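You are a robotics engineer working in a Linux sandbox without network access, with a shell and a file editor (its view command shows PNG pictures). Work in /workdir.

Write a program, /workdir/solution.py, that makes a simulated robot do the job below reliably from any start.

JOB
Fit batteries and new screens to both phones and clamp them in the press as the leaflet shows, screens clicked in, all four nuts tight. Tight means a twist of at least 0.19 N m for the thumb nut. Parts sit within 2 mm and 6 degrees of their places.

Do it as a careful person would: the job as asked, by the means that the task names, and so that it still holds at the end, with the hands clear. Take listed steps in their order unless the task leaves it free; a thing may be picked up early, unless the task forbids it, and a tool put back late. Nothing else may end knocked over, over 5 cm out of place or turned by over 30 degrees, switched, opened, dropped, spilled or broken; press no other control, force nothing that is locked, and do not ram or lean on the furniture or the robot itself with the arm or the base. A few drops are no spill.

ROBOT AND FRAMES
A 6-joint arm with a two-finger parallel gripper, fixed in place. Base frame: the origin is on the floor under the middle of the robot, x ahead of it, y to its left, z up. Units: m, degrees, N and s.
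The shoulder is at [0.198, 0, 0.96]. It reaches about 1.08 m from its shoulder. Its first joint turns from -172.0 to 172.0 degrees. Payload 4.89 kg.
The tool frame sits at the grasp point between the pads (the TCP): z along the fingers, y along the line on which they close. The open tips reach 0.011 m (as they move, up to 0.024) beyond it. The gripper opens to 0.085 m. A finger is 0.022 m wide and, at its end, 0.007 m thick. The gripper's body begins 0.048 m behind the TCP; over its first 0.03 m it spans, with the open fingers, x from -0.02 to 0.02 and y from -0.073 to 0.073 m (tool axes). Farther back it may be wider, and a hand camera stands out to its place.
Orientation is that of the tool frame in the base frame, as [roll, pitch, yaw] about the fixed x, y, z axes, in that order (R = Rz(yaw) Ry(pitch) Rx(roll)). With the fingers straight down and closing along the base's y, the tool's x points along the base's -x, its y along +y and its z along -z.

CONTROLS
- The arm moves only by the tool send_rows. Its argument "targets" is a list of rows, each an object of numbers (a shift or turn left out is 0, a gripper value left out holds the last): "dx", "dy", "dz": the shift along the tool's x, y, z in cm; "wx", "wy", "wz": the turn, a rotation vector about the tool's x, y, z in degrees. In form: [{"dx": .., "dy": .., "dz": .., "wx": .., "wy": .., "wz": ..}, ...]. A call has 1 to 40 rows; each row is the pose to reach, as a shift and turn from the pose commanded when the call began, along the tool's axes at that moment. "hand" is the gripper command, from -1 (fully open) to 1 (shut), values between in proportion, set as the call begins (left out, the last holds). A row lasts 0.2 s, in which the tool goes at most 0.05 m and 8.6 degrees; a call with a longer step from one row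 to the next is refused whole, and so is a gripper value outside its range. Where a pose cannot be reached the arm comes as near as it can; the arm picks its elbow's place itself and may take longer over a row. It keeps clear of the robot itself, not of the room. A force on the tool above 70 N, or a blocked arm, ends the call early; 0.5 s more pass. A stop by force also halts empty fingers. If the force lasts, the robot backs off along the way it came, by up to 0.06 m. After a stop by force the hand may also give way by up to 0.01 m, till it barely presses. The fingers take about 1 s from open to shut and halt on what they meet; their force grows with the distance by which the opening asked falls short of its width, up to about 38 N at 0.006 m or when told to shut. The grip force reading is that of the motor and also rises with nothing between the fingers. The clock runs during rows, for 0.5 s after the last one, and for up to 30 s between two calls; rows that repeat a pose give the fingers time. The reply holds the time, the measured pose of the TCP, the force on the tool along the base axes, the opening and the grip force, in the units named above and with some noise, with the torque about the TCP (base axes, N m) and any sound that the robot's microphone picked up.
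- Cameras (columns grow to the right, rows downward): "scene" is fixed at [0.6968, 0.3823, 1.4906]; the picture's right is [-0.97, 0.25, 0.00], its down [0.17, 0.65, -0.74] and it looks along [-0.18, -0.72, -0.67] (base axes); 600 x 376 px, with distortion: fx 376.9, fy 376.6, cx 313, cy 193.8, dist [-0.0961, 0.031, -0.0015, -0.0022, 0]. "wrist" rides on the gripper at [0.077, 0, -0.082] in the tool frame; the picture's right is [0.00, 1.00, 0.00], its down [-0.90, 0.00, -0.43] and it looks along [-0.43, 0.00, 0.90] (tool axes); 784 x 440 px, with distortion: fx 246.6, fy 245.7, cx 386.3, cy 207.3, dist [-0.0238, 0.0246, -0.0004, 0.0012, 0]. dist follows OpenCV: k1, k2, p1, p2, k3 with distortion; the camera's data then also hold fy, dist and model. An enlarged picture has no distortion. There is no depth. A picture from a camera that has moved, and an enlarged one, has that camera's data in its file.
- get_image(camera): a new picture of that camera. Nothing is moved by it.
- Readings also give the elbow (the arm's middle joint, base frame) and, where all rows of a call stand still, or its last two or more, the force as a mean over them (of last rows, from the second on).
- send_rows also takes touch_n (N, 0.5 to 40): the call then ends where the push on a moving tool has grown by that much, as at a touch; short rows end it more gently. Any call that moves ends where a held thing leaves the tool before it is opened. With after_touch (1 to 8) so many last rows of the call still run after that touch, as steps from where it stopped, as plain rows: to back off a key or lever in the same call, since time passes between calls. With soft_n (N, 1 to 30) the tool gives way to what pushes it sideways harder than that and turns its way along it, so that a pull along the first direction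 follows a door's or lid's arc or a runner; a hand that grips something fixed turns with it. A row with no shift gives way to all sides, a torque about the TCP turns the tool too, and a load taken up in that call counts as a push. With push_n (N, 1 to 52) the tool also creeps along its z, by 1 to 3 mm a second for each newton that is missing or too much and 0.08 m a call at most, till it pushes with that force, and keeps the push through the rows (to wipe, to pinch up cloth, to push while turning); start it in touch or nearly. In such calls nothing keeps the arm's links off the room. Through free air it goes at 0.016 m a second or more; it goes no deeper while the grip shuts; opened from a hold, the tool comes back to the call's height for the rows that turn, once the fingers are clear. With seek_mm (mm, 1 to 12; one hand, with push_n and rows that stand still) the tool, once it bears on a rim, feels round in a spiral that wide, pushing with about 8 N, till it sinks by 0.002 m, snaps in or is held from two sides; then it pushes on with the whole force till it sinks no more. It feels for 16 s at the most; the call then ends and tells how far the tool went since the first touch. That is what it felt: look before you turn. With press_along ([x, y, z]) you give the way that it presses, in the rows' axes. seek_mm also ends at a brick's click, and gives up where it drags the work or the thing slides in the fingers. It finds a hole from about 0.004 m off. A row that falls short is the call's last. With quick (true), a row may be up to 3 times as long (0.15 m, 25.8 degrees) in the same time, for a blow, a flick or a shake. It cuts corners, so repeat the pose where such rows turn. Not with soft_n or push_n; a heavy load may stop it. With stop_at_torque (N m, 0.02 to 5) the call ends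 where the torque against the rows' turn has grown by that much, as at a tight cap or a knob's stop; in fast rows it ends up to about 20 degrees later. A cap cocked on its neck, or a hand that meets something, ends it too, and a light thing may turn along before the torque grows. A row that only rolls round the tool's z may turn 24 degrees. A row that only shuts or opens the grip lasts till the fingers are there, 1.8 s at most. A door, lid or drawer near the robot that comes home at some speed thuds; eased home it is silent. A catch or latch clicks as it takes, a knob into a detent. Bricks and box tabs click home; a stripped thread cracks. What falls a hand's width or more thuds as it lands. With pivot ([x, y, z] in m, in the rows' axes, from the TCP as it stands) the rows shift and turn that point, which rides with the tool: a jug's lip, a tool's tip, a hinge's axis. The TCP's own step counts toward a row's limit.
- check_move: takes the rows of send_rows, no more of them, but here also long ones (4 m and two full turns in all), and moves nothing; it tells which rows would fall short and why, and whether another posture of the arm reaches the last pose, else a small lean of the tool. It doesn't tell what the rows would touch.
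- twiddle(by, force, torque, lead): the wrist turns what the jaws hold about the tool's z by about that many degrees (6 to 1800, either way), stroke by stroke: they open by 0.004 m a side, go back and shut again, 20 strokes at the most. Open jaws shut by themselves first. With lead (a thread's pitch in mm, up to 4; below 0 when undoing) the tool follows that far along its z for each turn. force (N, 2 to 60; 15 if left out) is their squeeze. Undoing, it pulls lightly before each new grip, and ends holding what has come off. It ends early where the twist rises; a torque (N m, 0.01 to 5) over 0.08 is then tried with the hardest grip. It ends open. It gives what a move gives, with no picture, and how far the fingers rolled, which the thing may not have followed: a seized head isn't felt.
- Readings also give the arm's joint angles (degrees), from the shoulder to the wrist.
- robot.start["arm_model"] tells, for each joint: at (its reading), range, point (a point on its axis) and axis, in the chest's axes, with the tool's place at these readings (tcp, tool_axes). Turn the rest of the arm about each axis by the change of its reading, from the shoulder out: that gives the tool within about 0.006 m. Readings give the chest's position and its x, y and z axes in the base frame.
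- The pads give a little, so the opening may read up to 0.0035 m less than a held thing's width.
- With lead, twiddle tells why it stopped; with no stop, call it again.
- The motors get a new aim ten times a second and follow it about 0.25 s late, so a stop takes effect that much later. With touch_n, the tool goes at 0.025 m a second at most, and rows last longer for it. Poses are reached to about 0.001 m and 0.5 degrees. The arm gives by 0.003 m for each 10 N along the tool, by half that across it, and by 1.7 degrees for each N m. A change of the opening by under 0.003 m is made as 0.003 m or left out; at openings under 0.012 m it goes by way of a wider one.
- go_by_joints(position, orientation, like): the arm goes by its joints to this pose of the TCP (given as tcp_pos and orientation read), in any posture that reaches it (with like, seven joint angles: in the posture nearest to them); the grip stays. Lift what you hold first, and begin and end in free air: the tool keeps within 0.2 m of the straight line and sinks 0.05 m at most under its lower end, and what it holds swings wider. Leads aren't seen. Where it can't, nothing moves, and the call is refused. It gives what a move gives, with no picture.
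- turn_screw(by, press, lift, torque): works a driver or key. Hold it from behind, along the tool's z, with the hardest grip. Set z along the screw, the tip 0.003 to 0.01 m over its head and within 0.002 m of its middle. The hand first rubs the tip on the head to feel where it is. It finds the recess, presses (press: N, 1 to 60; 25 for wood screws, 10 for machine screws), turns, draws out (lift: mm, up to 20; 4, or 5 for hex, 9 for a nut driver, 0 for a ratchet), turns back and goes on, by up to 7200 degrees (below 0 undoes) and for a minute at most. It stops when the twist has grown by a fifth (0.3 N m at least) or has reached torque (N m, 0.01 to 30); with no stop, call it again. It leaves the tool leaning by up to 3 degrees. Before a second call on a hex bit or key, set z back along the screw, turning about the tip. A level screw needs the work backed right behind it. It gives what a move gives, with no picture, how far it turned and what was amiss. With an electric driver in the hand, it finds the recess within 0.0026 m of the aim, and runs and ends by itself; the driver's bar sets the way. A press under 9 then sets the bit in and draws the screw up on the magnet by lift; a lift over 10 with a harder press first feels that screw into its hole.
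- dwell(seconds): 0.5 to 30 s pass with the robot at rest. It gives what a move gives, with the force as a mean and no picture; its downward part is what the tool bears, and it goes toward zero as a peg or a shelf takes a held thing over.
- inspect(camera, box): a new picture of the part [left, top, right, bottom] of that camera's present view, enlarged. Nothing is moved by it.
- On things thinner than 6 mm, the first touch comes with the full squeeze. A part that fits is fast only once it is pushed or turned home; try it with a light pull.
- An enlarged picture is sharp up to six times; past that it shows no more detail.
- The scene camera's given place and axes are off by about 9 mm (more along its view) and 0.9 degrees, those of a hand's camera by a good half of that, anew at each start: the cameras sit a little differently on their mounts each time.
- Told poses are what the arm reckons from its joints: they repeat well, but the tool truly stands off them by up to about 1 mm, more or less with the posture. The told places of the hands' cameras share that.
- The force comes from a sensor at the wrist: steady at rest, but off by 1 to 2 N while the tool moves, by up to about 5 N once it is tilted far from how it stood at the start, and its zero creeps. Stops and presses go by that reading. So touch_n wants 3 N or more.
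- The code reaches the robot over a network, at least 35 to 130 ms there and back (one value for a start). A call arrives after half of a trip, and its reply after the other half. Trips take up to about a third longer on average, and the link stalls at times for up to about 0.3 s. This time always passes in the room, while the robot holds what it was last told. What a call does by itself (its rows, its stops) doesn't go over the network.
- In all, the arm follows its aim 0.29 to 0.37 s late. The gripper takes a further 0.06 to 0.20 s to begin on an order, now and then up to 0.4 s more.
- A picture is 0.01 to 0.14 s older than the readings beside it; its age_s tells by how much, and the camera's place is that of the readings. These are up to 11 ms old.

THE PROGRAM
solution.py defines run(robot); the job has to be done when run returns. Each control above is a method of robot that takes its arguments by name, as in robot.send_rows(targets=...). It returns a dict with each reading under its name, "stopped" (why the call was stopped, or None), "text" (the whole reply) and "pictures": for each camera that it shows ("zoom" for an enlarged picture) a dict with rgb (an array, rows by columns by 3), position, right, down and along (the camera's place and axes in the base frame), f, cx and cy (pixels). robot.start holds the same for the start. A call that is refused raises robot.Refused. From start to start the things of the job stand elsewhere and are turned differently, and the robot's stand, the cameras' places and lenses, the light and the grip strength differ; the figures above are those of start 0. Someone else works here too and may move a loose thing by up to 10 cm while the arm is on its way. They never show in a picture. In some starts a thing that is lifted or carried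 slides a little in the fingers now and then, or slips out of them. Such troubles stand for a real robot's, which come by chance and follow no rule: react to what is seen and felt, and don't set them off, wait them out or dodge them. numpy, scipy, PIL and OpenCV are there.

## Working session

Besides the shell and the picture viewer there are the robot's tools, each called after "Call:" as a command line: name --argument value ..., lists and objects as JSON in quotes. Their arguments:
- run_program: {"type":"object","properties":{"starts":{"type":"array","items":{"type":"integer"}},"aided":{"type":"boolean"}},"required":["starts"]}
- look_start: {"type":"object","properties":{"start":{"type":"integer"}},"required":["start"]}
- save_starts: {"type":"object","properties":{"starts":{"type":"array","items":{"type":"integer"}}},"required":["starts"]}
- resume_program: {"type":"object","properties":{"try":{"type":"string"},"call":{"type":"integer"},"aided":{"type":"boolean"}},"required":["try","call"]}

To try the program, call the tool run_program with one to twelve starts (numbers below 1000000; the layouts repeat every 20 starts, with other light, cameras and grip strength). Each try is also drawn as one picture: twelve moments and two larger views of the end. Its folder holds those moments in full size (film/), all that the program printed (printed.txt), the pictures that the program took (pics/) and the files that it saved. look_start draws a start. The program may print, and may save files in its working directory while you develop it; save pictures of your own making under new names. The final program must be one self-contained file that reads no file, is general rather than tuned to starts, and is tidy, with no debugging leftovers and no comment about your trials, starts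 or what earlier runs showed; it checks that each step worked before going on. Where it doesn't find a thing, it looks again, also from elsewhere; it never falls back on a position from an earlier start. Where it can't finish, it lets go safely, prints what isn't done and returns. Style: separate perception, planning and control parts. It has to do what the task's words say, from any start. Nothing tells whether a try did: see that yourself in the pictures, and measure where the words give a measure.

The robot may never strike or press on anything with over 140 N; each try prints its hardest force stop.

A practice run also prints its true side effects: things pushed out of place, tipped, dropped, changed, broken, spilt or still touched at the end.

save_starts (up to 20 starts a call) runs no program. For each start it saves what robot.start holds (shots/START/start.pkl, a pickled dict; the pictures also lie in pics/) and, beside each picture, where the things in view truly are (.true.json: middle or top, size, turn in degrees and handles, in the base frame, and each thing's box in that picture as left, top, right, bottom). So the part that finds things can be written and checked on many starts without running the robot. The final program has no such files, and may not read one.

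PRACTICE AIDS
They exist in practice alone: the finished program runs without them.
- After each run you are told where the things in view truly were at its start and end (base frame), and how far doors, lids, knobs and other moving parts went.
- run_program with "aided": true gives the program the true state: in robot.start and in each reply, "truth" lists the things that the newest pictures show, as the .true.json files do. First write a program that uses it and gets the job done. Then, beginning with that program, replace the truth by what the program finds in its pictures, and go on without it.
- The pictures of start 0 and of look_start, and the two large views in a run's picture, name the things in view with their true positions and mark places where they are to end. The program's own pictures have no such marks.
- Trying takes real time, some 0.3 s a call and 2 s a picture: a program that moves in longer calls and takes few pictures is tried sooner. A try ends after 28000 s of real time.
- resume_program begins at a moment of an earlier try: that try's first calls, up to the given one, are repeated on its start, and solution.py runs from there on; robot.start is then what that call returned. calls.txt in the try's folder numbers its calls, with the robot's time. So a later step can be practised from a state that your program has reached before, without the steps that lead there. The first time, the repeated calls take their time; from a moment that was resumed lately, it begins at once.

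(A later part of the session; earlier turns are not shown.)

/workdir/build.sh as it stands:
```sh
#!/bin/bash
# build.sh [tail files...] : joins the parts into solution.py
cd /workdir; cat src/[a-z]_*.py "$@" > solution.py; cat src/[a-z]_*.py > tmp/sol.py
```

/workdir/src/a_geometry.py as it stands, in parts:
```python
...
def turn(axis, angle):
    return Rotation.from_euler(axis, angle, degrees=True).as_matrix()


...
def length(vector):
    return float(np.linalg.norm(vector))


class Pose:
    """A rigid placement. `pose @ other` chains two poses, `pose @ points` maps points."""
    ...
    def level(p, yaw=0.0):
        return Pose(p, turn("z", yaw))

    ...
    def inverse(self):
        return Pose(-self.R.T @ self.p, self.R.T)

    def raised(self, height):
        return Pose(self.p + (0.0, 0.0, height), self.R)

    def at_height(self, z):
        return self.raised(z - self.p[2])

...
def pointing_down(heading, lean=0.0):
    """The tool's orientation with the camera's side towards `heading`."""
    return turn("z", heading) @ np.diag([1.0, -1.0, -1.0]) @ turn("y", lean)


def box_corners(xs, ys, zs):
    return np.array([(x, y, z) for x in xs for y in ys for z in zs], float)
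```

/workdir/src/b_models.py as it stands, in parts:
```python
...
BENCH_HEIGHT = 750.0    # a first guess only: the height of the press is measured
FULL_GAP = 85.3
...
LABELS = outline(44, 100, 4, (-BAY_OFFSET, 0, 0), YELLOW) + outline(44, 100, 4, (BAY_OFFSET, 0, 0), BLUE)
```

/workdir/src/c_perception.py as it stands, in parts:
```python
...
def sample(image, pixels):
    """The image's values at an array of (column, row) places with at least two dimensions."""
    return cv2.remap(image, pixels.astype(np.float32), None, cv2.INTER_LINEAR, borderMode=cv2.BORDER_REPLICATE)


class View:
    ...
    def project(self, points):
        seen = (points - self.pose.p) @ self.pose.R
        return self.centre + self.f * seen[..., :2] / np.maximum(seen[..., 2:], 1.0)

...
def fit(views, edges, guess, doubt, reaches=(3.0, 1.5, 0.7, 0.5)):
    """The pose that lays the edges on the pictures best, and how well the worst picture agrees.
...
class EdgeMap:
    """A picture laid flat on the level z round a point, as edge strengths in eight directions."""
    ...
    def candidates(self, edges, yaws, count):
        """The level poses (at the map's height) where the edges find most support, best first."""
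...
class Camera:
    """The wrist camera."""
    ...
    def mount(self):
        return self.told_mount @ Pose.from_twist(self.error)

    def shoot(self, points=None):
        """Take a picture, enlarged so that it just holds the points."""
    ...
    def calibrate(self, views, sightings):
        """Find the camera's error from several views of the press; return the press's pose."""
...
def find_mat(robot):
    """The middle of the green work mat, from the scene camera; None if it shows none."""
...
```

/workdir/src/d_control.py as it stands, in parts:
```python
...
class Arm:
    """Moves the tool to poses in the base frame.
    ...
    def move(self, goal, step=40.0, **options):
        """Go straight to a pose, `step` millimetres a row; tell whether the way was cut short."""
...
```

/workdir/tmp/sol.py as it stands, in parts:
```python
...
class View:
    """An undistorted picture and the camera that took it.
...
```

View /workdir/tmp/a.png

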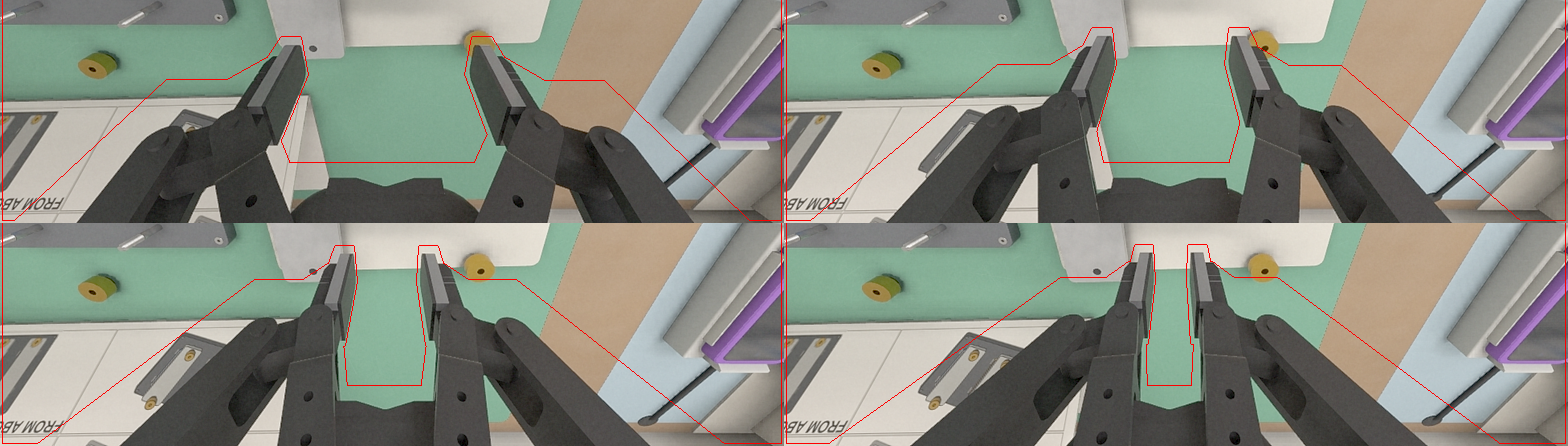

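```bash
cd /workdir; df -h . | tail -1; ls runs/013_start0/pics | head; cat > src/f_job.py <<'E'
# ======================================================================================
# The job
# ======================================================================================

class Job:
    def __init__(self, robot):
        self.robot = robot
        self.arm = Arm(robot)
        self.camera = Camera(robot, self.arm)
        self.press = None

    def stand_to_see(self, target, heading, lean, distance):
        """The tool pose that shows a point in the middle of the view that the fingers leave free."""
        camera = Pose(R=pointing_down(heading, lean)) @ self.camera.mount
        ray = camera.R @ turn("x", 12) @ (0, 0, distance)
        return Pose(target - ray - camera.p, pointing_down(heading, lean))

    def set_up(self):
        """Find the press and calibrate the camera on it."""
        self.arm.move(self.arm.aim.at_height(max(self.arm.aim.p[2], BENCH_HEIGHT + 330)), gap=FULL_GAP)
        mat = find_mat(self.robot)
        heading = np.degrees(np.arctan2(-mat[1], -mat[0]))
        self.arm.move(self.stand_to_see(mat, heading, 13, 430))
        press = find_press(self.camera.shoot(), mat, 400)
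        views, sightings = [], []
        for swing, lean in ((0, 13), (0, -18), (-45, -10), (-80, 13), (-30, 33), (30, 33), (80, 13), (45, -10)):
            self.arm.move(self.stand_to_see(press.p, press.yaw + 270 + swing, lean, 250))
            view = self.camera.shoot(press @ box_corners((-100, 100), (-80, 80), [0]))
            seen = find_press(view, press.p, 130)
            if seen is not None:
                views.append(view)
                sightings.append(seen)
        self.press, miss = self.camera.calibrate(views, sightings)
        print("calibrated", len(views), self.press.p, self.press.yaw, miss, self.camera.error)


E
cat >> src/c_perception.py <<'E'
def find_press(view, near, radius):
    """The press, known by the gold and the blue label in its bays; None if the view doesn't show it."""
    for guess in EdgeMap(view, near, radius, 2.5).candidates(LABELS, range(0, 180, 4), 12):
        for half_turn in (0, 180):
            pose, agreement = fit([view], LABELS, guess @ Pose.level((0, 0, 0), half_turn),
                                  (20, 20, 20, 2, 2, 10), reaches=(6, 3, 1.5, 0.7))
            if agreement > 0.7:
                return pose
    return None


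E
cat > tmp/hooks.py <<'E'
import pickle as _pk, time as _time
np.set_printoptions(precision=2,suppress=True,linewidth=220)
_LOG=[]; _TAG=['']
class _Spy:
    def __init__(s,r): s.r=r; s.start=r.start; s.Refused=r.Refused; s.truth=r.start.get('truth'); s.n=0
    def __getattr__(s,name):
        f=getattr(s.r,name)
        def g(**kw):
            out=f(**kw); s.n+=1
            if name=='inspect':
                s.truth=out.get('truth')
                _LOG.append(dict(tag=_TAG[0],call=s.n,camera=kw['camera'],picture={k:v for k,v in out['pictures']['zoom'].items() if k!='rgb'},truth=s.truth))
            return out
        return g
_shoot=Camera.shoot
def _shoot2(self,*a,**k):
    v=_shoot(self,*a,**k); _LOG[-1].update(tool=(v.tool.p,v.tool.R),gap=self.arm.gap); v.index=len(_LOG)-1; return v
Camera.shoot=_shoot2
def _dump(job):
    _pk.dump(dict(log=_LOG,error=job.camera.error,press=None if job.press is None else (job.press.p,job.press.R)),open('log.pkl','wb'))
E
cat > tmp/collect.py <<'E'
def run(robot):
    t0=_time.time(); print('wall',t0)
    spy=_Spy(robot); job=Job(spy); arm,cam=job.arm,job.camera
    try:
        _TAG[0]='calib'; job.set_up(); P=job.press; h=P.yaw+270
        things=[]
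        for x in (0,-290,290):
            _TAG[0]='survey'; c=P@(x,30,0); arm.move(job.stand_to_see(c,h,13,400)); cam.shoot(P@box_corners((x-150,x+150),(-150,210),[0]))
            for t in spy.truth:
                if all(length(np.array(t['centre'])-u['centre'])>0.01 for u in things): things.append(t)
            if x==0: _TAG[0]='wide'; cam.shoot()
        _TAG[0]='leaflet'; arm.move(job.stand_to_see(P@(0,240,100),h,-35,330)); cam.shoot(P@box_corners((-200,200),(180,330),(-15,260)))
        arm.move(job.stand_to_see(P.p,h,13,400))
        things.sort(key=lambda t:(P.inverse()@(1000*np.array(t['centre'])))[0])
        for t in things:
            c=1000*np.array(t['centre']); s=1000*np.array(t['size']); small=s[1]<40
            part=Pose.level(c-(0,0,s[2]/2),P.yaw if small else t['yaw']); R=pointing_down(part.yaw+270)
            eye=part@(0,-max(0,s[1]/2-35),170 if small else 200)
            box=part@box_corners((-s[0]/2-15,s[0]/2+15),(-s[1]/2-15,s[1]/2+15),[s[2]])
            _TAG[0]='top '+t['name']; arm.move(Pose(eye-R@cam.mount.p,R),gap=FULL_GAP); cam.shoot(box); _LOG[-1]['thing']=t
            _TAG[0]='pre '+t['name']; arm.move(Pose(part@(0,0,s[2]+50),R),gap=s[0]+12); cam.shoot(box); _LOG[-1]['thing']=t
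            arm.move(arm.aim.raised(30))
    finally:
        _dump(job); print('wall',_time.time(),_time.time()-t0,arm.reply['clock'])
E
./build.sh tmp/hooks.py tmp/collect.py
```

```text
/dev/vda        252G  1.9G   80G   3% /
000_scene.json
000_scene.png
000_wrist.json
000_wrist.png
003_zoom.json
003_zoom.png
004_zoom.json
004_zoom.png
005_zoom.json
005_zoom.png
```

Call:
run_program --starts '[0,1,2,5]' --aided true

```text
start 0: the program ran to its end; ended at 115 s after 110 calls; force stops 0; side effects: none; picture: runs/014_start0/film.png
truly, at the start (base frame, m): gold phone body middle [0.619, -0.244, 0.756], turned -133.0 degrees; slim battery middle [0.774, -0.284, 0.755], turned -133.0 degrees; silicone pad middle [0.74, -0.116, 0.755], turned -133.0 degrees; press plate middle [0.746, -0.365, 0.757], turned -133.0 degrees; washer middle [0.801, -0.226, 0.754], turned -133.0 degrees; washer middle [0.835, -0.19, 0.754], turned -133.0 degrees; blue phone body middle [0.32, -0.531, 0.756], turned -131.0 degrees; slim battery middle [0.375, -0.681, 0.755], turned -131.0 degrees; silicone pad middle [0.205, -0.664, 0.755], turned -131.0 degrees; press plate middle [0.453, -0.645, 0.757], turned -131.0 degrees; washer middle [0.321, -0.714, 0.754], turned -131.0 degrees; washer middle [0.288, -0.752, 0.754], turned -131.0 degrees; white screen middle [0.679, -0.18, 0.754], turned -133.0 degrees; thumb nut middle [0.912, -0.31, 0.752], turned 81.0 degrees; thumb nut middle [0.84, -0.059, 0.747], turned -150.0 degrees; black screen middle [0.263, -0.598, 0.754], turned -131.0 degrees
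truly, at the end (base frame, m): gold phone body middle [0.619, -0.244, 0.756], turned -133.0 degrees; slim battery middle [0.774, -0.284, 0.755], turned -133.0 degrees; silicone pad middle [0.74, -0.116, 0.755], turned -133.0 degrees; press plate middle [0.746, -0.365, 0.757], turned -133.0 degrees; washer middle [0.801, -0.226, 0.754], turned -133.0 degrees; washer middle [0.835, -0.19, 0.754], turned -133.0 degrees; blue phone body middle [0.32, -0.531, 0.756], turned -131.0 degrees; slim battery middle [0.375, -0.681, 0.755], turned -131.0 degrees; silicone pad middle [0.205, -0.664, 0.755], turned -131.0 degrees; press plate middle [0.453, -0.645, 0.757], turned -131.0 degrees; washer middle [0.321, -0.714, 0.754], turned -131.0 degrees; washer middle [0.288, -0.752, 0.754], turned -131.0 degrees; white screen middle [0.679, -0.18, 0.754], turned -133.0 degrees; thumb nut middle [0.912, -0.31, 0.752], turned 81.0 degrees; thumb nut middle [0.84, -0.059, 0.747], turned -150.0 degrees; black screen middle [0.263, -0.598, 0.754], turned -131.0 degrees
wall 1798524728.4392467
calibrated 8 [ 589.05 -461.04  754.01] -134.9339398796683 0.19595340734736658 [ 1.35 -5.11 -7.84  0.31 -0.27 -0.1  -0.19 -0.13 -0.58]
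wall 1798524800.0859456 71.64669919013977 114.7

start 1: the program ran to its end; ended at 112 s after 110 calls; force stops 0; side effects: none; picture: runs/014_start1/film.png
truly, at the start (base frame, m): gold phone body middle [0.568, -0.23, 0.756], turned -135.0 degrees; slim battery middle [0.722, -0.273, 0.755], turned -135.0 degrees; silicone pad middle [0.691, -0.105, 0.755], turned -135.0 degrees; press plate middle [0.692, -0.353, 0.757], turned -135.0 degrees; washer middle [0.75, -0.216, 0.754], turned -135.0 degrees; washer middle [0.785, -0.18, 0.754], turned -135.0 degrees; blue phone body middle [0.312, -0.469, 0.756], turned -137.0 degrees; slim battery middle [0.351, -0.625, 0.755], turned -137.0 degrees; silicone pad middle [0.184, -0.589, 0.755], turned -137.0 degrees; press plate middle [0.432, -0.597, 0.757], turned -137.0 degrees; washer middle [0.293, -0.651, 0.754], turned -137.0 degrees; washer middle [0.257, -0.685, 0.754], turned -137.0 degrees; white screen middle [0.629, -0.167, 0.754], turned -135.0 degrees; thumb nut middle [0.942, -0.314, 0.747], turned 87.0 degrees; thumb nut middle [0.837, -0.35, 0.747], turned -81.0 degrees; black screen middle [0.248, -0.529, 0.754], turned -137.0 degrees
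truly, at the end (base frame, m): gold phone body middle [0.568, -0.23, 0.756], turned -135.0 degrees; slim battery middle [0.722, -0.273, 0.755], turned -135.0 degrees; silicone pad middle [0.691, -0.105, 0.755], turned -135.0 degrees; press plate middle [0.692, -0.353, 0.757], turned -135.0 degrees; washer middle [0.75, -0.216, 0.754], turned -135.0 degrees; washer middle [0.785, -0.18, 0.754], turned -135.0 degrees; blue phone body middle [0.312, -0.469, 0.756], turned -137.0 degrees; slim battery middle [0.351, -0.625, 0.755], turned -137.0 degrees; silicone pad middle [0.184, -0.589, 0.755], turned -137.0 degrees; press plate middle [0.432, -0.597, 0.757], turned -137.0 degrees; washer middle [0.293, -0.651, 0.754], turned -137.0 degrees; washer middle [0.257, -0.685, 0.754], turned -137.0 degrees; white screen middle [0.629, -0.167, 0.754], turned -135.0 degrees; thumb nut middle [0.942, -0.314, 0.747], turned 87.0 degrees; thumb nut middle [0.837, -0.35, 0.747], turned -81.0 degrees; black screen middle [0.248, -0.529, 0.754], turned -137.0 degrees
wall 1798524728.3870614
calibrated 8 [ 518.35 -461.93  753.35] -136.2259256302717 0.2350093769774349 [ 1.6   1.7  -1.03  0.13 -0.53  0.67  0.34 -0.41 -0.42]
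wall 1798524810.9987214 82.61166024208069 112.1

start 2: the program ran to its end; ended at 122 s after 110 calls; force stops 0; side effects: none; picture: runs/014_start2/film.png
truly, at the start (base frame, m): gold phone body middle [0.48, -0.17, 0.756], turned -137.0 degrees; slim battery middle [0.633, -0.218, 0.755], turned -137.0 degrees; silicone pad middle [0.608, -0.049, 0.755], turned -137.0 degrees; press plate middle [0.6, -0.297, 0.757], turned -137.0 degrees; washer middle [0.663, -0.162, 0.754], turned -137.0 degrees; washer middle [0.699, -0.128, 0.754], turned -137.0 degrees; blue phone body middle [0.226, -0.407, 0.756], turned -131.0 degrees; slim battery middle [0.281, -0.557, 0.755], turned -131.0 degrees; silicone pad middle [0.111, -0.54, 0.755], turned -131.0 degrees; press plate middle [0.359, -0.521, 0.757], turned -131.0 degrees; washer middle [0.227, -0.59, 0.754], turned -131.0 degrees; washer middle [0.194, -0.627, 0.754], turned -131.0 degrees; white screen middle [0.544, -0.109, 0.754], turned -137.0 degrees; thumb nut middle [0.538, -0.474, 0.747], turned 62.0 degrees; thumb nut middle [0.85, -0.231, 0.747], turned 4.0 degrees; black screen middle [0.169, -0.473, 0.754], turned -131.0 degrees
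truly, at the end (base frame, m): gold phone body middle [0.48, -0.17, 0.756], turned -137.0 degrees; slim battery middle [0.633, -0.218, 0.755], turned -137.0 degrees; silicone pad middle [0.608, -0.049, 0.755], turned -137.0 degrees; press plate middle [0.6, -0.297, 0.757], turned -137.0 degrees; washer middle [0.663, -0.162, 0.754], turned -137.0 degrees; washer middle [0.699, -0.128, 0.754], turned -137.0 degrees; blue phone body middle [0.226, -0.407, 0.756], turned -131.0 degrees; slim battery middle [0.281, -0.557, 0.755], turned -131.0 degrees; silicone pad middle [0.111, -0.54, 0.755], turned -131.0 degrees; press plate middle [0.359, -0.521, 0.757], turned -131.0 degrees; washer middle [0.227, -0.59, 0.754], turned -131.0 degrees; washer middle [0.194, -0.627, 0.754], turned -131.0 degrees; white screen middle [0.544, -0.109, 0.754], turned -137.0 degrees; thumb nut middle [0.538, -0.474, 0.747], turned 62.0 degrees; thumb nut middle [0.85, -0.231, 0.747], turned 4.0 degrees; black screen middle [0.169, -0.473, 0.754], turned -131.0 degrees
wall 1798524728.4924097
calibrated 8 [ 446.92 -391.28  753.08] -134.5945506369864 0.23840742974513107 [ 2.79  5.86  0.19  0.59 -0.21 -0.4  -0.52 -0.32 -0.63]
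wall 1798524804.8491335 76.35672426223755 121.9

start 5: the program ran to its end; ended at 115 s after 110 calls; force stops 0; side effects: none; picture: runs/014_start5/film.png
truly, at the start (base frame, m): gold phone body middle [0.618, -0.099, 0.756], turned -137.0 degrees; slim battery middle [0.771, -0.148, 0.755], turned -137.0 degrees; silicone pad middle [0.746, 0.022, 0.755], turned -137.0 degrees; press plate middle [0.738, -0.227, 0.757], turned -137.0 degrees; washer middle [0.8, -0.092, 0.754], turned -137.0 degrees; washer middle [0.837, -0.057, 0.754], turned -137.0 degrees; blue phone body middle [0.384, -0.333, 0.756], turned -138.0 degrees; slim battery middle [0.419, -0.489, 0.755], turned -138.0 degrees; silicone pad middle [0.253, -0.45, 0.755], turned -138.0 degrees; press plate middle [0.501, -0.463, 0.757], turned -138.0 degrees; washer middle [0.361, -0.514, 0.754], turned -138.0 degrees; washer middle [0.324, -0.548, 0.754], turned -138.0 degrees; white screen middle [0.682, -0.039, 0.754], turned -137.0 degrees; thumb nut middle [0.96, -0.25, 0.747], turned -17.0 degrees; thumb nut middle [0.854, -0.197, 0.752], turned -45.0 degrees; black screen middle [0.318, -0.392, 0.754], turned -138.0 degrees
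truly, at the end (base frame, m): gold phone body middle [0.618, -0.099, 0.756], turned -137.0 degrees; slim battery middle [0.771, -0.148, 0.755], turned -137.0 degrees; silicone pad middle [0.746, 0.022, 0.755], turned -137.0 degrees; press plate middle [0.738, -0.227, 0.757], turned -137.0 degrees; washer middle [0.8, -0.092, 0.754], turned -137.0 degrees; washer middle [0.837, -0.057, 0.754], turned -137.0 degrees; blue phone body middle [0.384, -0.333, 0.756], turned -138.0 degrees; slim battery middle [0.419, -0.489, 0.755], turned -138.0 degrees; silicone pad middle [0.253, -0.45, 0.755], turned -138.0 degrees; press plate middle [0.501, -0.463, 0.757], turned -138.0 degrees; washer middle [0.361, -0.514, 0.754], turned -138.0 degrees; washer middle [0.324, -0.548, 0.754], turned -138.0 degrees; white screen middle [0.682, -0.039, 0.754], turned -137.0 degrees; thumb nut middle [0.96, -0.25, 0.747], turned -17.0 degrees; thumb nut middle [0.854, -0.197, 0.752], turned -45.0 degrees; black screen middle [0.318, -0.392, 0.754], turned -138.0 degrees
wall 1798524728.5879877
calibrated 8 [ 587.8  -319.83  753.08] -135.130844041492 0.2046389886442094 [-2.03 -3.98 -3.01  0.25 -0.3  -0.03 -0.33 -0.24 -0.59]
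wall 1798524802.3879259 73.79993844032288 114.6
```

```bash
cd /workdir; cat > tmp/data.py <<'E'
import sys,pickle,glob,time,os; sys.path.insert(0,'/workdir/tmp')
from sol import *
np.set_printoptions(precision=2,suppress=True,linewidth=220)
class Run:
    def __init__(s,d):
        s.d=d; x=pickle.load(open(d+'/log.pkl','rb')); s.x=x; s.log=x['log']; s.error=x['error']; s.press=Pose(*x['press']) if x['press'] else None
        s.files=sorted(glob.glob(d+'/pics/*_zoom.png'),key=lambda f:int(os.path.basename(f).split('_')[0])); assert len(s.files)==len(s.log),(len(s.files),len(s.log))
    def idx(s,tag): return [i for i,l in enumerate(s.log) if l['tag'].startswith(tag) and l['camera']=='wrist']
    def view(s,i,error=None):
        l=s.log[i]; pic=dict(l['picture'],rgb=cv2.imread(s.files[i])[...,::-1])
        return View(pic,s.error if error is None else error,Pose(*l['tool']),l['gap'])
def montage(ims,cols,w,out='tmp/a.png',names=None):
    o=[]
    for k,im in enumerate(ims):
        im=cv2.resize(np.ascontiguousarray(im[...,::-1]).clip(0,255).astype(np.uint8),(w,int(im.shape[0]*w/im.shape[1])),interpolation=cv2.INTER_AREA)
        if names: cv2.putText(im,str(names[k]),(3,12),0,0.42,(0,0,0),3); cv2.putText(im,str(names[k]),(3,12),0,0.42,(0,255,255),1)
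        o.append(im)
    h=max(i.shape[0] for i in o); o=[np.pad(i,((0,h-i.shape[0]),(0,0),(0,0))) for i in o]
    while len(o)%cols: o.append(o[0]*0)
    cv2.imwrite(out,np.vstack([np.hstack(o[i:i+cols]) for i in range(0,len(o),cols)]))
E
python3 - <<'E'
exec(open('tmp/data.py').read())
ims=[];names=[]
for s in (2,5):
    r=Run(f'runs/014_start{s}')
    for i in r.idx('calib')[:3]+r.idx('survey')+r.idx('wide')+r.idx('leaf'): ims.append(r.view(i).rgb); names.append((s,i,r.log[i]['tag']))
montage(ims,4,490,names=names)
r=Run('runs/014_start2'); montage([r.view(r.idx('leaf')[0]).rgb],1,1400,'tmp/b.png')
E
```

```text
(no output)
```

View /workdir/tmp/a.png

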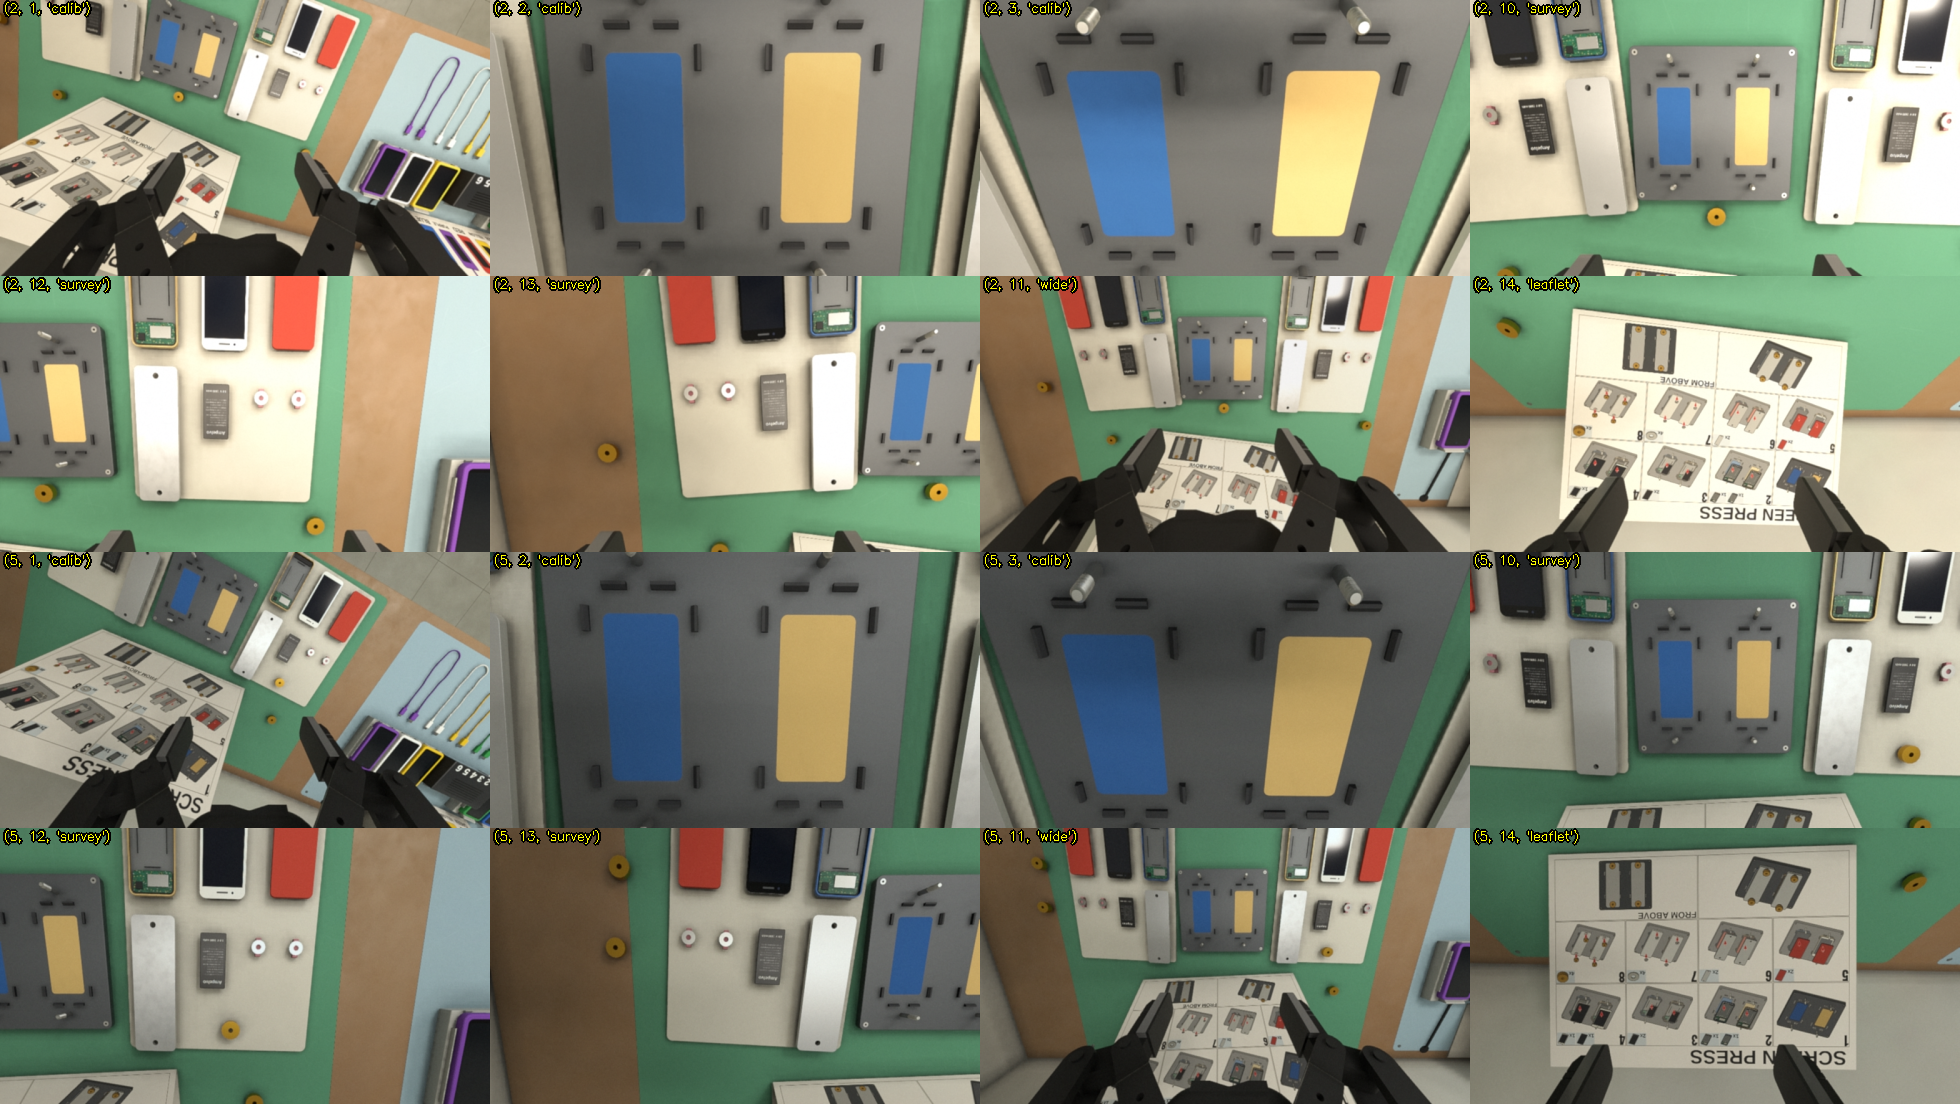

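```bash
cd /workdir; python3 - <<'E'
s=open('src/f_job.py').read()
s=s.replace("""for swing, lean in ((0, 13), (0, -18), (-45, -10), (-80, 13), (-30, 33), (30, 33), (80, 13), (45, -10)):
            self.arm.move(self.stand_to_see(press.p, press.yaw + 270 + swing, lean, 250))
            view = self.camera.shoot(press @ box_corners((-100, 100), (-80, 80), [0]))""","""for swing, lean, distance in ((0, 13, 340), (0, -20, 260), (-45, -12, 200), (-80, 13, 300), (-30, 40, 240),
                                      (30, 40, 200), (80, 13, 200), (45, -12, 280), (0, 5, 190)):
            self.arm.move(self.stand_to_see(press.p, press.yaw + 270 + swing, lean, distance))
            view = self.camera.shoot(press @ box_corners((-115, 115), (-105, 105), [0]))""")
s=s.replace("""        print("calibrated", len(views), self.press.p, self.press.yaw, miss, self.camera.error)\n""","")
open('src/f_job.py','w').write(s)
s=open('tmp/collect.py').read()
s=s.replace("""        for x in (0,-290,290):
            _TAG[0]='survey'; c=P@(x,30,0); arm.move(job.stand_to_see(c,h,13,400)); cam.shoot(P@box_corners((x-150,x+150),(-150,210),[0]))""","""        arm.move(job.stand_to_see(P.p,h,13,400)); _TAG[0]='wide'; cam.shoot()
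        for x,y in ((-230,-90),(-230,130),(230,130),(230,-90)):
            _TAG[0]='survey'; c=P@(x,y,0); arm.move(job.stand_to_see(c,h,13,400)); cam.shoot(P@box_corners((x-150,x+150),(y-185,y+185),[0]))""")
s=s.replace("""            if x==0: _TAG[0]='wide'; cam.shoot()\n""","")
s=s.replace("; print('wall',t0)","").replace("print('wall',_time.time(),_time.time()-t0,arm.reply['clock'])","print('wall',round(t0),round(_time.time()-t0))")
open('tmp/collect.py','w').write(s)
E
./build.sh tmp/hooks.py tmp/collect.py
```

```text
(no output)
```

Call:
run_program --starts '[3,7,9,11,12,13,15,18]' --aided true

```text
start 3: the program ran to its end; ended at 126 s after 115 calls; force stops 0; side effects: none; picture: runs/015_start3/film.png
truly, at the start (base frame, m): gold phone body middle [0.563, -0.031, 0.756], turned -139.0 degrees; slim battery middle [0.713, -0.086, 0.755], turned -139.0 degrees; silicone pad middle [0.696, 0.084, 0.755], turned -139.0 degrees; press plate middle [0.677, -0.163, 0.757], turned -139.0 degrees; washer middle [0.746, -0.032, 0.754], turned -139.0 degrees; washer middle [0.784, 0.001, 0.754], turned -139.0 degrees; blue phone body middle [0.291, -0.292, 0.756], turned -134.0 degrees; slim battery middle [0.338, -0.446, 0.755], turned -134.0 degrees; silicone pad middle [0.169, -0.42, 0.755], turned -134.0 degrees; press plate middle [0.417, -0.413, 0.757], turned -134.0 degrees; washer middle [0.282, -0.475, 0.754], turned -134.0 degrees; washer middle [0.247, -0.511, 0.754], turned -134.0 degrees; white screen middle [0.63, 0.027, 0.754], turned -139.0 degrees; thumb nut middle [0.798, 0.157, 0.747], turned 108.0 degrees; thumb nut middle [0.752, -0.139, 0.752], turned -140.0 degrees; black screen middle [0.23, -0.356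, 0.754], turned -134.0 degrees
truly, at the end (base frame, m): gold phone body middle [0.563, -0.031, 0.756], turned -139.0 degrees; slim battery middle [0.713, -0.086, 0.755], turned -139.0 degrees; silicone pad middle [0.696, 0.084, 0.755], turned -139.0 degrees; press plate middle [0.677, -0.163, 0.757], turned -139.0 degrees; washer middle [0.746, -0.032, 0.754], turned -139.0 degrees; washer middle [0.784, 0.001, 0.754], turned -139.0 degrees; blue phone body middle [0.291, -0.292, 0.756], turned -134.0 degrees; slim battery middle [0.338, -0.446, 0.755], turned -134.0 degrees; silicone pad middle [0.169, -0.42, 0.755], turned -134.0 degrees; press plate middle [0.417, -0.413, 0.757], turned -134.0 degrees; washer middle [0.282, -0.475, 0.754], turned -134.0 degrees; washer middle [0.247, -0.511, 0.754], turned -134.0 degrees; white screen middle [0.63, 0.027, 0.754], turned -139.0 degrees; thumb nut middle [0.798, 0.157, 0.747], turned 108.0 degrees; thumb nut middle [0.752, -0.139, 0.752], turned -140.0 degrees; black screen middle [0.23, -0.356, 0.754], turned -134.0 degrees
wall 1798524926 89

start 7: the program ran to its end; ended at 132 s after 120 calls; force stops 0; side effects: none; picture: runs/015_start7/film.png
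truly, at the start (base frame, m): gold phone body middle [0.613, -0.061, 0.756], turned -139.0 degrees; slim battery middle [0.763, -0.116, 0.755], turned -139.0 degrees; silicone pad middle [0.746, 0.054, 0.755], turned -139.0 degrees; press plate middle [0.727, -0.194, 0.757], turned -139.0 degrees; washer middle [0.796, -0.062, 0.754], turned -139.0 degrees; blue phone body middle [0.366, -0.314, 0.756], turned -135.0 degrees; slim battery middle [0.408, -0.469, 0.755], turned -135.0 degrees; silicone pad middle [0.24, -0.438, 0.755], turned -135.0 degrees; press plate middle [0.488, -0.439, 0.757], turned -135.0 degrees; washer middle [0.352, -0.496, 0.754], turned -135.0 degrees; washer middle [0.316, -0.532, 0.754], turned -135.0 degrees; white screen middle [0.679, -0.004, 0.754], turned -139.0 degrees; thumb nut middle [0.684, -0.314, 0.747], turned -96.0 degrees; thumb nut middle [0.867, 0.119, 0.747], turned -31.0 degrees; black screen middle [0.303, -0.376, 0.754], turned -135.0 degrees; thumb nut middle [0.15, -0.582, 0.747], turned -68.0 degrees
truly, at the end (base frame, m): silicone pad middle [0.746, 0.054, 0.755], turned -139.0 degrees; press plate middle [0.727, -0.194, 0.757], turned -139.0 degrees; blue phone body middle [0.366, -0.314, 0.756], turned -135.0 degrees; slim battery middle [0.408, -0.469, 0.755], turned -135.0 degrees; silicone pad middle [0.24, -0.438, 0.755], turned -135.0 degrees; press plate middle [0.488, -0.439, 0.757], turned -135.0 degrees; washer middle [0.352, -0.496, 0.754], turned -135.0 degrees; washer middle [0.316, -0.532, 0.754], turned -135.0 degrees; thumb nut middle [0.684, -0.314, 0.747], turned -96.0 degrees; thumb nut middle [0.867, 0.119, 0.747], turned -31.0 degrees; black screen middle [0.303, -0.376, 0.754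], turned -135.0 degrees; thumb nut middle [0.15, -0.582, 0.747], turned -68.0 degrees; thumb nut middle [0.203, -0.528, 0.747], turned 86.0 degrees; parts board middle [0.37, -0.443, 0.746], turned -135.0 degrees
wall 1798524917 95

start 9: the program ran to its end; ended at 126 s after 120 calls; force stops 0; side effects: none; picture: runs/015_start9/film.png
truly, at the start (base frame, m): gold phone body middle [0.597, -0.245, 0.756], turned -133.0 degrees; slim battery middle [0.753, -0.282, 0.755], turned -133.0 degrees; silicone pad middle [0.716, -0.116, 0.755], turned -133.0 degrees; press plate middle [0.726, -0.364, 0.757], turned -133.0 degrees; washer middle [0.779, -0.225, 0.754], turned -133.0 degrees; washer middle [0.813, -0.188, 0.754], turned -133.0 degrees; blue phone body middle [0.339, -0.444, 0.756], turned -134.0 degrees; slim battery middle [0.385, -0.598, 0.755], turned -134.0 degrees; silicone pad middle [0.216, -0.57, 0.755], turned -134.0 degrees; press plate middle [0.464, -0.566, 0.757], turned -134.0 degrees; washer middle [0.328, -0.626, 0.754], turned -134.0 degrees; white screen middle [0.657, -0.18, 0.754], turned -133.0 degrees; thumb nut middle [0.697, -0.503, 0.747], turned -168.0 degrees; thumb nut middle [0.81, -0.015, 0.747], turned 124.0 degrees; black screen middle [0.277, -0.507, 0.754], turned -134.0 degrees; thumb nut middle [0.37, -0.844, 0.747], turned 53.0 degrees
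truly, at the end (base frame, m): gold phone body middle [0.597, -0.245, 0.756], turned -133.0 degrees; slim battery middle [0.753, -0.282, 0.755], turned -133.0 degrees; silicone pad middle [0.716, -0.116, 0.755], turned -133.0 degrees; press plate middle [0.726, -0.364, 0.757], turned -133.0 degrees; washer middle [0.779, -0.225, 0.754], turned -133.0 degrees; washer middle [0.813, -0.188, 0.754], turned -133.0 degrees; blue phone body middle [0.339, -0.444, 0.756], turned -134.0 degrees; slim battery middle [0.385, -0.598, 0.755], turned -134.0 degrees; silicone pad middle [0.216, -0.57, 0.755], turned -134.0 degrees; press plate middle [0.464, -0.566, 0.757], turned -134.0 degrees; washer middle [0.328, -0.626, 0.754], turned -134.0 degrees; washer middle [0.293, -0.662, 0.754], turned -134.0 degrees; white screen middle [0.657, -0.18, 0.754], turned -133.0 degrees; thumb nut middle [0.697, -0.503, 0.747], turned -168.0 degrees; thumb nut middle [0.81, -0.015, 0.747], turned 124.0 degrees; black screen middle [0.277, -0.507, 0.754], turned -134.0 degrees
wall 1798524918 92

start 11: the program ran to its end; ended at 128 s after 120 calls; force stops 0; side effects: none; picture: runs/015_start11/film.png
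truly, at the start (base frame, m): gold phone body middle [0.632, -0.027, 0.756], turned -141.0 degrees; slim battery middle [0.781, -0.087, 0.755], turned -141.0 degrees; silicone pad middle [0.769, 0.084, 0.755], turned -141.0 degrees; press plate middle [0.743, -0.163, 0.757], turned -141.0 degrees; washer middle [0.854, -0.002, 0.754], turned -141.0 degrees; blue phone body middle [0.351, -0.28, 0.756], turned -136.0 degrees; slim battery middle [0.393, -0.435, 0.755], turned -136.0 degrees; silicone pad middle [0.225, -0.403, 0.755], turned -136.0 degrees; press plate middle [0.474, -0.405, 0.757], turned -136.0 degrees; washer middle [0.336, -0.462, 0.754], turned -136.0 degrees; white screen middle [0.701, 0.028, 0.754], turned -141.0 degrees; thumb nut middle [0.852, -0.14, 0.752], turned 107.0 degrees; thumb nut middle [0.841, 0.134, 0.747], turned -9.0 degrees; black screen middle [0.288, -0.341, 0.754], turned -136.0 degrees; thumb nut middle [0.135, -0.474, 0.747], turned 21.0 degrees; thumb nut middle [0.229, -0.517, 0.747], turned -40.0 degrees
truly, at the end (base frame, m): gold phone body middle [0.632, -0.027, 0.756], turned -141.0 degrees; slim battery middle [0.781, -0.087, 0.755], turned -141.0 degrees; silicone pad middle [0.769, 0.084, 0.755], turned -141.0 degrees; press plate middle [0.743, -0.163, 0.757], turned -141.0 degrees; blue phone body middle [0.351, -0.28, 0.756], turned -136.0 degrees; slim battery middle [0.393, -0.435, 0.755], turned -136.0 degrees; silicone pad middle [0.225, -0.403, 0.755], turned -136.0 degrees; press plate middle [0.474, -0.405, 0.757], turned -136.0 degrees; washer middle [0.336, -0.462, 0.754], turned -136.0 degrees; white screen middle [0.701, 0.028, 0.754], turned -141.0 degrees; thumb nut middle [0.852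, -0.14, 0.752], turned 107.0 degrees; thumb nut middle [0.841, 0.134, 0.747], turned -9.0 degrees; black screen middle [0.288, -0.341, 0.754], turned -136.0 degrees; thumb nut middle [0.135, -0.474, 0.747], turned 21.0 degrees; thumb nut middle [0.229, -0.517, 0.747], turned -40.0 degrees; parts board middle [0.355, -0.409, 0.746], turned -136.0 degrees
wall 1798524928 94

start 12: the program ran to its end; ended at 122 s after 125 calls; force stops 0; side effects: none; picture: runs/015_start12/film.png
truly, at the start (base frame, m): gold phone body middle [0.43, -0.151, 0.756], turned -133.0 degrees; slim battery middle [0.586, -0.189, 0.755], turned -133.0 degrees; silicone pad middle [0.55, -0.022, 0.755], turned -133.0 degrees; press plate middle [0.558, -0.27, 0.757], turned -133.0 degrees; washer middle [0.612, -0.132, 0.754], turned -133.0 degrees; washer middle [0.646, -0.095, 0.754], turned -133.0 degrees; blue phone body middle [0.218, -0.401, 0.756], turned -141.0 degrees; slim battery middle [0.245, -0.559, 0.755], turned -141.0 degrees; silicone pad middle [0.081, -0.511, 0.755], turned -141.0 degrees; press plate middle [0.328, -0.537, 0.757], turned -141.0 degrees; white screen middle [0.49, -0.087, 0.754], turned -133.0 degrees; thumb nut middle [0.729, -0.173, 0.752], turned 53.0 degrees; thumb nut middle [0.601, 0.072, 0.747], turned 27.0 degrees; black screen middle [0.15, -0.456, 0.754], turned -141.0 degrees; thumb nut middle [0.179, -0.659, 0.752], turned 19.0 degrees; thumb nut middle [0.081, -0.686, 0.747], turned -46.0 degrees
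truly, at the end (base frame, m): gold phone body middle [0.43, -0.151, 0.756], turned -133.0 degrees; slim battery middle [0.586, -0.189, 0.755], turned -133.0 degrees; silicone pad middle [0.55, -0.022, 0.755], turned -133.0 degrees; press plate middle [0.558, -0.27, 0.757], turned -133.0 degrees; washer middle [0.612, -0.132, 0.754], turned -133.0 degrees; washer middle [0.646, -0.095, 0.754], turned -133.0 degrees; blue phone body middle [0.218, -0.401, 0.756], turned -141.0 degrees; slim battery middle [0.245, -0.559, 0.755], turned -141.0 degrees; silicone pad middle [0.081, -0.511, 0.755], turned -141.0 degrees; press plate middle [0.328, -0.537, 0.757], turned -141.0 degrees; washer middle [0.186, -0.581, 0.754], turned -141.0 degrees; washer middle [0.147, -0.612, 0.754], turned -141.0 degrees; white screen middle [0.49, -0.087, 0.754], turned -133.0 degrees; thumb nut middle [0.729, -0.173, 0.752], turned 53.0 degrees; thumb nut middle [0.601, 0.072, 0.747], turned 27.0 degrees; black screen middle [0.15, -0.456, 0.754], turned -141.0 degrees
wall 1798524918 93

start 13: the program ran to its end; ended at 124 s after 120 calls; force stops 0; side effects: none; picture: runs/015_start13/film.png
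truly, at the start (base frame, m): gold phone body middle [0.606, -0.224, 0.756], turned -136.0 degrees; slim battery middle [0.759, -0.27, 0.755], turned -136.0 degrees; silicone pad middle [0.732, -0.101, 0.755], turned -136.0 degrees; press plate middle [0.728, -0.349, 0.757], turned -136.0 degrees; washer middle [0.788, -0.214, 0.754], turned -136.0 degrees; washer middle [0.824, -0.179, 0.754], turned -136.0 degrees; blue phone body middle [0.332, -0.459, 0.756], turned -134.0 degrees; slim battery middle [0.379, -0.612, 0.755], turned -134.0 degrees; silicone pad middle [0.21, -0.585, 0.755], turned -134.0 degrees; press plate middle [0.458, -0.58, 0.757], turned -134.0 degrees; washer middle [0.323, -0.641, 0.754], turned -134.0 degrees; white screen middle [0.669, -0.162, 0.754], turned -136.0 degrees; thumb nut middle [0.712, -0.474, 0.747], turned -122.0 degrees; thumb nut middle [0.914, -0.105, 0.747], turned -63.0 degrees; black screen middle [0.271, -0.522, 0.754], turned -134.0 degrees; thumb nut middle [0.278, -0.808, 0.747], turned 174.0 degrees
truly, at the end (base frame, m): gold phone body middle [0.606, -0.224, 0.756], turned -136.0 degrees; slim battery middle [0.759, -0.27, 0.755], turned -136.0 degrees; silicone pad middle [0.732, -0.101, 0.755], turned -136.0 degrees; press plate middle [0.728, -0.349, 0.757], turned -136.0 degrees; washer middle [0.788, -0.214, 0.754], turned -136.0 degrees; washer middle [0.824, -0.179, 0.754], turned -136.0 degrees; blue phone body middle [0.332, -0.459, 0.756], turned -134.0 degrees; slim battery middle [0.379, -0.612, 0.755], turned -134.0 degrees; silicone pad middle [0.21, -0.585, 0.755], turned -134.0 degrees; press plate middle [0.458, -0.58, 0.757], turned -134.0 degrees; washer middle [0.323, -0.641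, 0.754], turned -134.0 degrees; washer middle [0.288, -0.677, 0.754], turned -134.0 degrees; white screen middle [0.669, -0.162, 0.754], turned -136.0 degrees; thumb nut middle [0.712, -0.474, 0.747], turned -122.0 degrees; thumb nut middle [0.914, -0.105, 0.747], turned -63.0 degrees; black screen middle [0.271, -0.522, 0.754], turned -134.0 degrees
wall 1798524918 91

start 15: the program ran to its end; ended at 120 s after 115 calls; force stops 0; side effects: none; picture: runs/015_start15/film.png
truly, at the start (base frame, m): gold phone body middle [0.621, -0.156, 0.756], turned -131.0 degrees; slim battery middle [0.777, -0.189, 0.755], turned -131.0 degrees; silicone pad middle [0.736, -0.023, 0.755], turned -131.0 degrees; press plate middle [0.753, -0.271, 0.757], turned -131.0 degrees; washer middle [0.802, -0.13, 0.754], turned -131.0 degrees; washer middle [0.835, -0.093, 0.754], turned -131.0 degrees; blue phone body middle [0.336, -0.374, 0.756], turned -134.0 degrees; slim battery middle [0.382, -0.528, 0.755], turned -134.0 degrees; silicone pad middle [0.213, -0.5, 0.755], turned -134.0 degrees; press plate middle [0.461, -0.497, 0.757], turned -134.0 degrees; washer middle [0.326, -0.557, 0.754], turned -134.0 degrees; washer middle [0.291, -0.593, 0.754], turned -134.0 degrees; white screen middle [0.678, -0.089, 0.754], turned -131.0 degrees; thumb nut middle [0.649, -0.455, 0.747], turned 10.0 degrees; thumb nut middle [0.925, -0.142, 0.752], turned 96.0 degrees; black screen middle [0.275, -0.437, 0.754], turned -134.0 degrees
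truly, at the end (base frame, m): gold phone body middle [0.621, -0.156, 0.756], turned -131.0 degrees; press plate middle [0.753, -0.271, 0.757], turned -131.0 degrees; blue phone body middle [0.336, -0.374, 0.756], turned -134.0 degrees; slim battery middle [0.382, -0.528, 0.755], turned -134.0 degrees; silicone pad middle [0.213, -0.5, 0.755], turned -134.0 degrees; press plate middle [0.461, -0.497, 0.757], turned -134.0 degrees; washer middle [0.326, -0.557, 0.754], turned -134.0 degrees; washer middle [0.291, -0.593, 0.754], turned -134.0 degrees; white screen middle [0.678, -0.089, 0.754], turned -131.0 degrees; thumb nut middle [0.649, -0.455, 0.747], turned 10.0 degrees; black screen middle [0.275, -0.437, 0.754], turned -134.0 degrees; thumb nut middle [0.21, -0.648, 0.747], turned 4.0 degrees; parts board middle [0.343, -0.504, 0.746], turned -134.0 degrees
wall 1798524927 88

start 18: the program ran to its end; ended at 118 s after 115 calls; force stops 0; side effects: none; picture: runs/015_start18/film.png
truly, at the start (base frame, m): gold phone body middle [0.485, -0.085, 0.756], turned -137.0 degrees; slim battery middle [0.637, -0.135, 0.755], turned -137.0 degrees; silicone pad middle [0.614, 0.034, 0.755], turned -137.0 degrees; press plate middle [0.603, -0.214, 0.757], turned -137.0 degrees; washer middle [0.667, -0.08, 0.754], turned -137.0 degrees; washer middle [0.704, -0.046, 0.754], turned -137.0 degrees; blue phone body middle [0.228, -0.353, 0.756], turned -132.0 degrees; slim battery middle [0.28, -0.504, 0.755], turned -132.0 degrees; silicone pad middle [0.11, -0.484, 0.755], turned -132.0 degrees; press plate middle [0.358, -0.469, 0.757], turned -132.0 degrees; washer middle [0.225, -0.535, 0.754], turned -132.0 degrees; washer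 middle [0.192, -0.573, 0.754], turned -132.0 degrees; white screen middle [0.549, -0.026, 0.754], turned -137.0 degrees; thumb nut middle [0.748, 0.089, 0.747], turned -71.0 degrees; thumb nut middle [0.87, -0.219, 0.747], turned 63.0 degrees; black screen middle [0.169, -0.418, 0.754], turned -132.0 degrees
truly, at the end (base frame, m): gold phone body middle [0.485, -0.085, 0.756], turned -137.0 degrees; slim battery middle [0.637, -0.135, 0.755], turned -137.0 degrees; silicone pad middle [0.614, 0.034, 0.755], turned -137.0 degrees; press plate middle [0.603, -0.214, 0.757], turned -137.0 degrees; washer middle [0.667, -0.08, 0.754], turned -137.0 degrees; washer middle [0.704, -0.046, 0.754], turned -137.0 degrees; blue phone body middle [0.228, -0.353, 0.756], turned -132.0 degrees; slim battery middle [0.28, -0.504, 0.755], turned -132.0 degrees; silicone pad middle [0.11, -0.484, 0.755], turned -132.0 degrees; press plate middle [0.358, -0.469, 0.757], turned -132.0 degrees; washer middle [0.225, -0.535, 0.754], turned -132.0 degrees; washer middle [0.192, -0.573, 0.754], turned -132.0 degrees; white screen middle [0.549, -0.026, 0.754], turned -137.0 degrees; thumb nut middle [0.748, 0.089, 0.747], turned -71.0 degrees; thumb nut middle [0.87, -0.219, 0.747], turned 63.0 degrees; black screen middle [0.169, -0.418, 0.754], turned -132.0 degrees
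wall 1798524928 90
```

```bash
cd /workdir; cat > tmp/t2.py <<'E'
exec(open('tmp/data.py').read())
RS=[Run(d) for d in sorted(glob.glob('runs/015_*'))]
for r in RS: print(r.d,r.press.p,round(r.press.yaw,2),r.error)
def flat(v,pose,hx,hy,z,res):
    xs=np.arange(-hx,hx,res); ys=np.arange(hy,-hy,-res); X,Y=np.meshgrid(xs,ys)
    return sample(v.rgb,v.project(pose@np.dstack([X,Y,0*X+z])))
def tpose(t):
    c=1000*np.array(t['centre']); s=1000*np.array(t['size']); return Pose.level(c-(0,0,s[2]/2),t['yaw']),s
ims=[]
for name in ('blue phone','black screen','slim','press plate'):
    for r in RS:
      for tag in ('top ','pre '):
        i=r.idx(tag+name)[0]; p,s=tpose(r.log[i]['thing']); k=s[1]/124
        ims.append(flat(r.view(i),p,38*k,72*k,s[2],0.3*k))
montage(ims,16,120)
ims=[]
for name in ('washer','thumb nut'):
  for k in (0,2):
    for r in RS:
      for tag in ('top ','pre '):
        i=r.idx(tag+name)[k]; p,s=tpose(r.log[i]['thing']); p=Pose.level(p.p,r.press.yaw)
        ims.append(flat(r.view(i),p,20,20,s[2],0.2))
montage(ims,16,120,'tmp/b.png')
E
python3 tmp/t2.py
```

```text
runs/015_start11 [ 588.19 -247.46  753.9 ] -135.36 [ 2.24 -3.91 -3.87 -0.15 -0.46  0.28 -0.27 -0.28  0.01]
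runs/015_start12 [ 411.48 -354.08  753.26] -134.74 [-0.2   2.4   4.43  0.2  -0.38 -0.27 -0.56 -0.01  0.13]
runs/015_start13 [ 552.91 -426.81  753.7 ] -134.71 [ -1.26  -1.83 -12.95   0.16  -0.82  -0.51  -0.35   0.03   0.04]
runs/015_start15 [ 553.27 -354.17  753.37] -134.75 [ 0.74  1.81  4.46 -0.17 -0.27 -0.49 -0.2  -0.05  0.05]
runs/015_start18 [ 446.27 -319.38  753.73] -135.22 [ 0.58  1.63 -5.46  0.1  -0.51 -0.28 -0.39 -0.2   0.03]
runs/015_start3 [ 517.92 -249.05  753.47] -135.21 [ 0.25 -4.01 -3.03  1.04 -0.56 -0.13 -0.45 -0.16  0.16]
runs/015_start7 [ 552.57 -284.36  753.45] -134.97 [ 3.49 -3.32 -9.91  0.36 -0.38  0.   -0.18 -0.08 -0.06]
runs/015_start9 [ 553.2  -425.34  753.8 ] -135.26 [-0.8   2.07  1.49  0.01 -0.28 -0.05 -0.23 -0.26  0.05]Traceback (most recent call last):
  File "/workdir/tmp/t2.py", line 21, in <module>
    i=r.idx(tag+name)[k]; p,s=tpose(r.log[i]['thing']); p=Pose.level(p.p,r.press.yaw)
      ~~~~~~~~~~~~~~~^^^
IndexError: list index out of range
```

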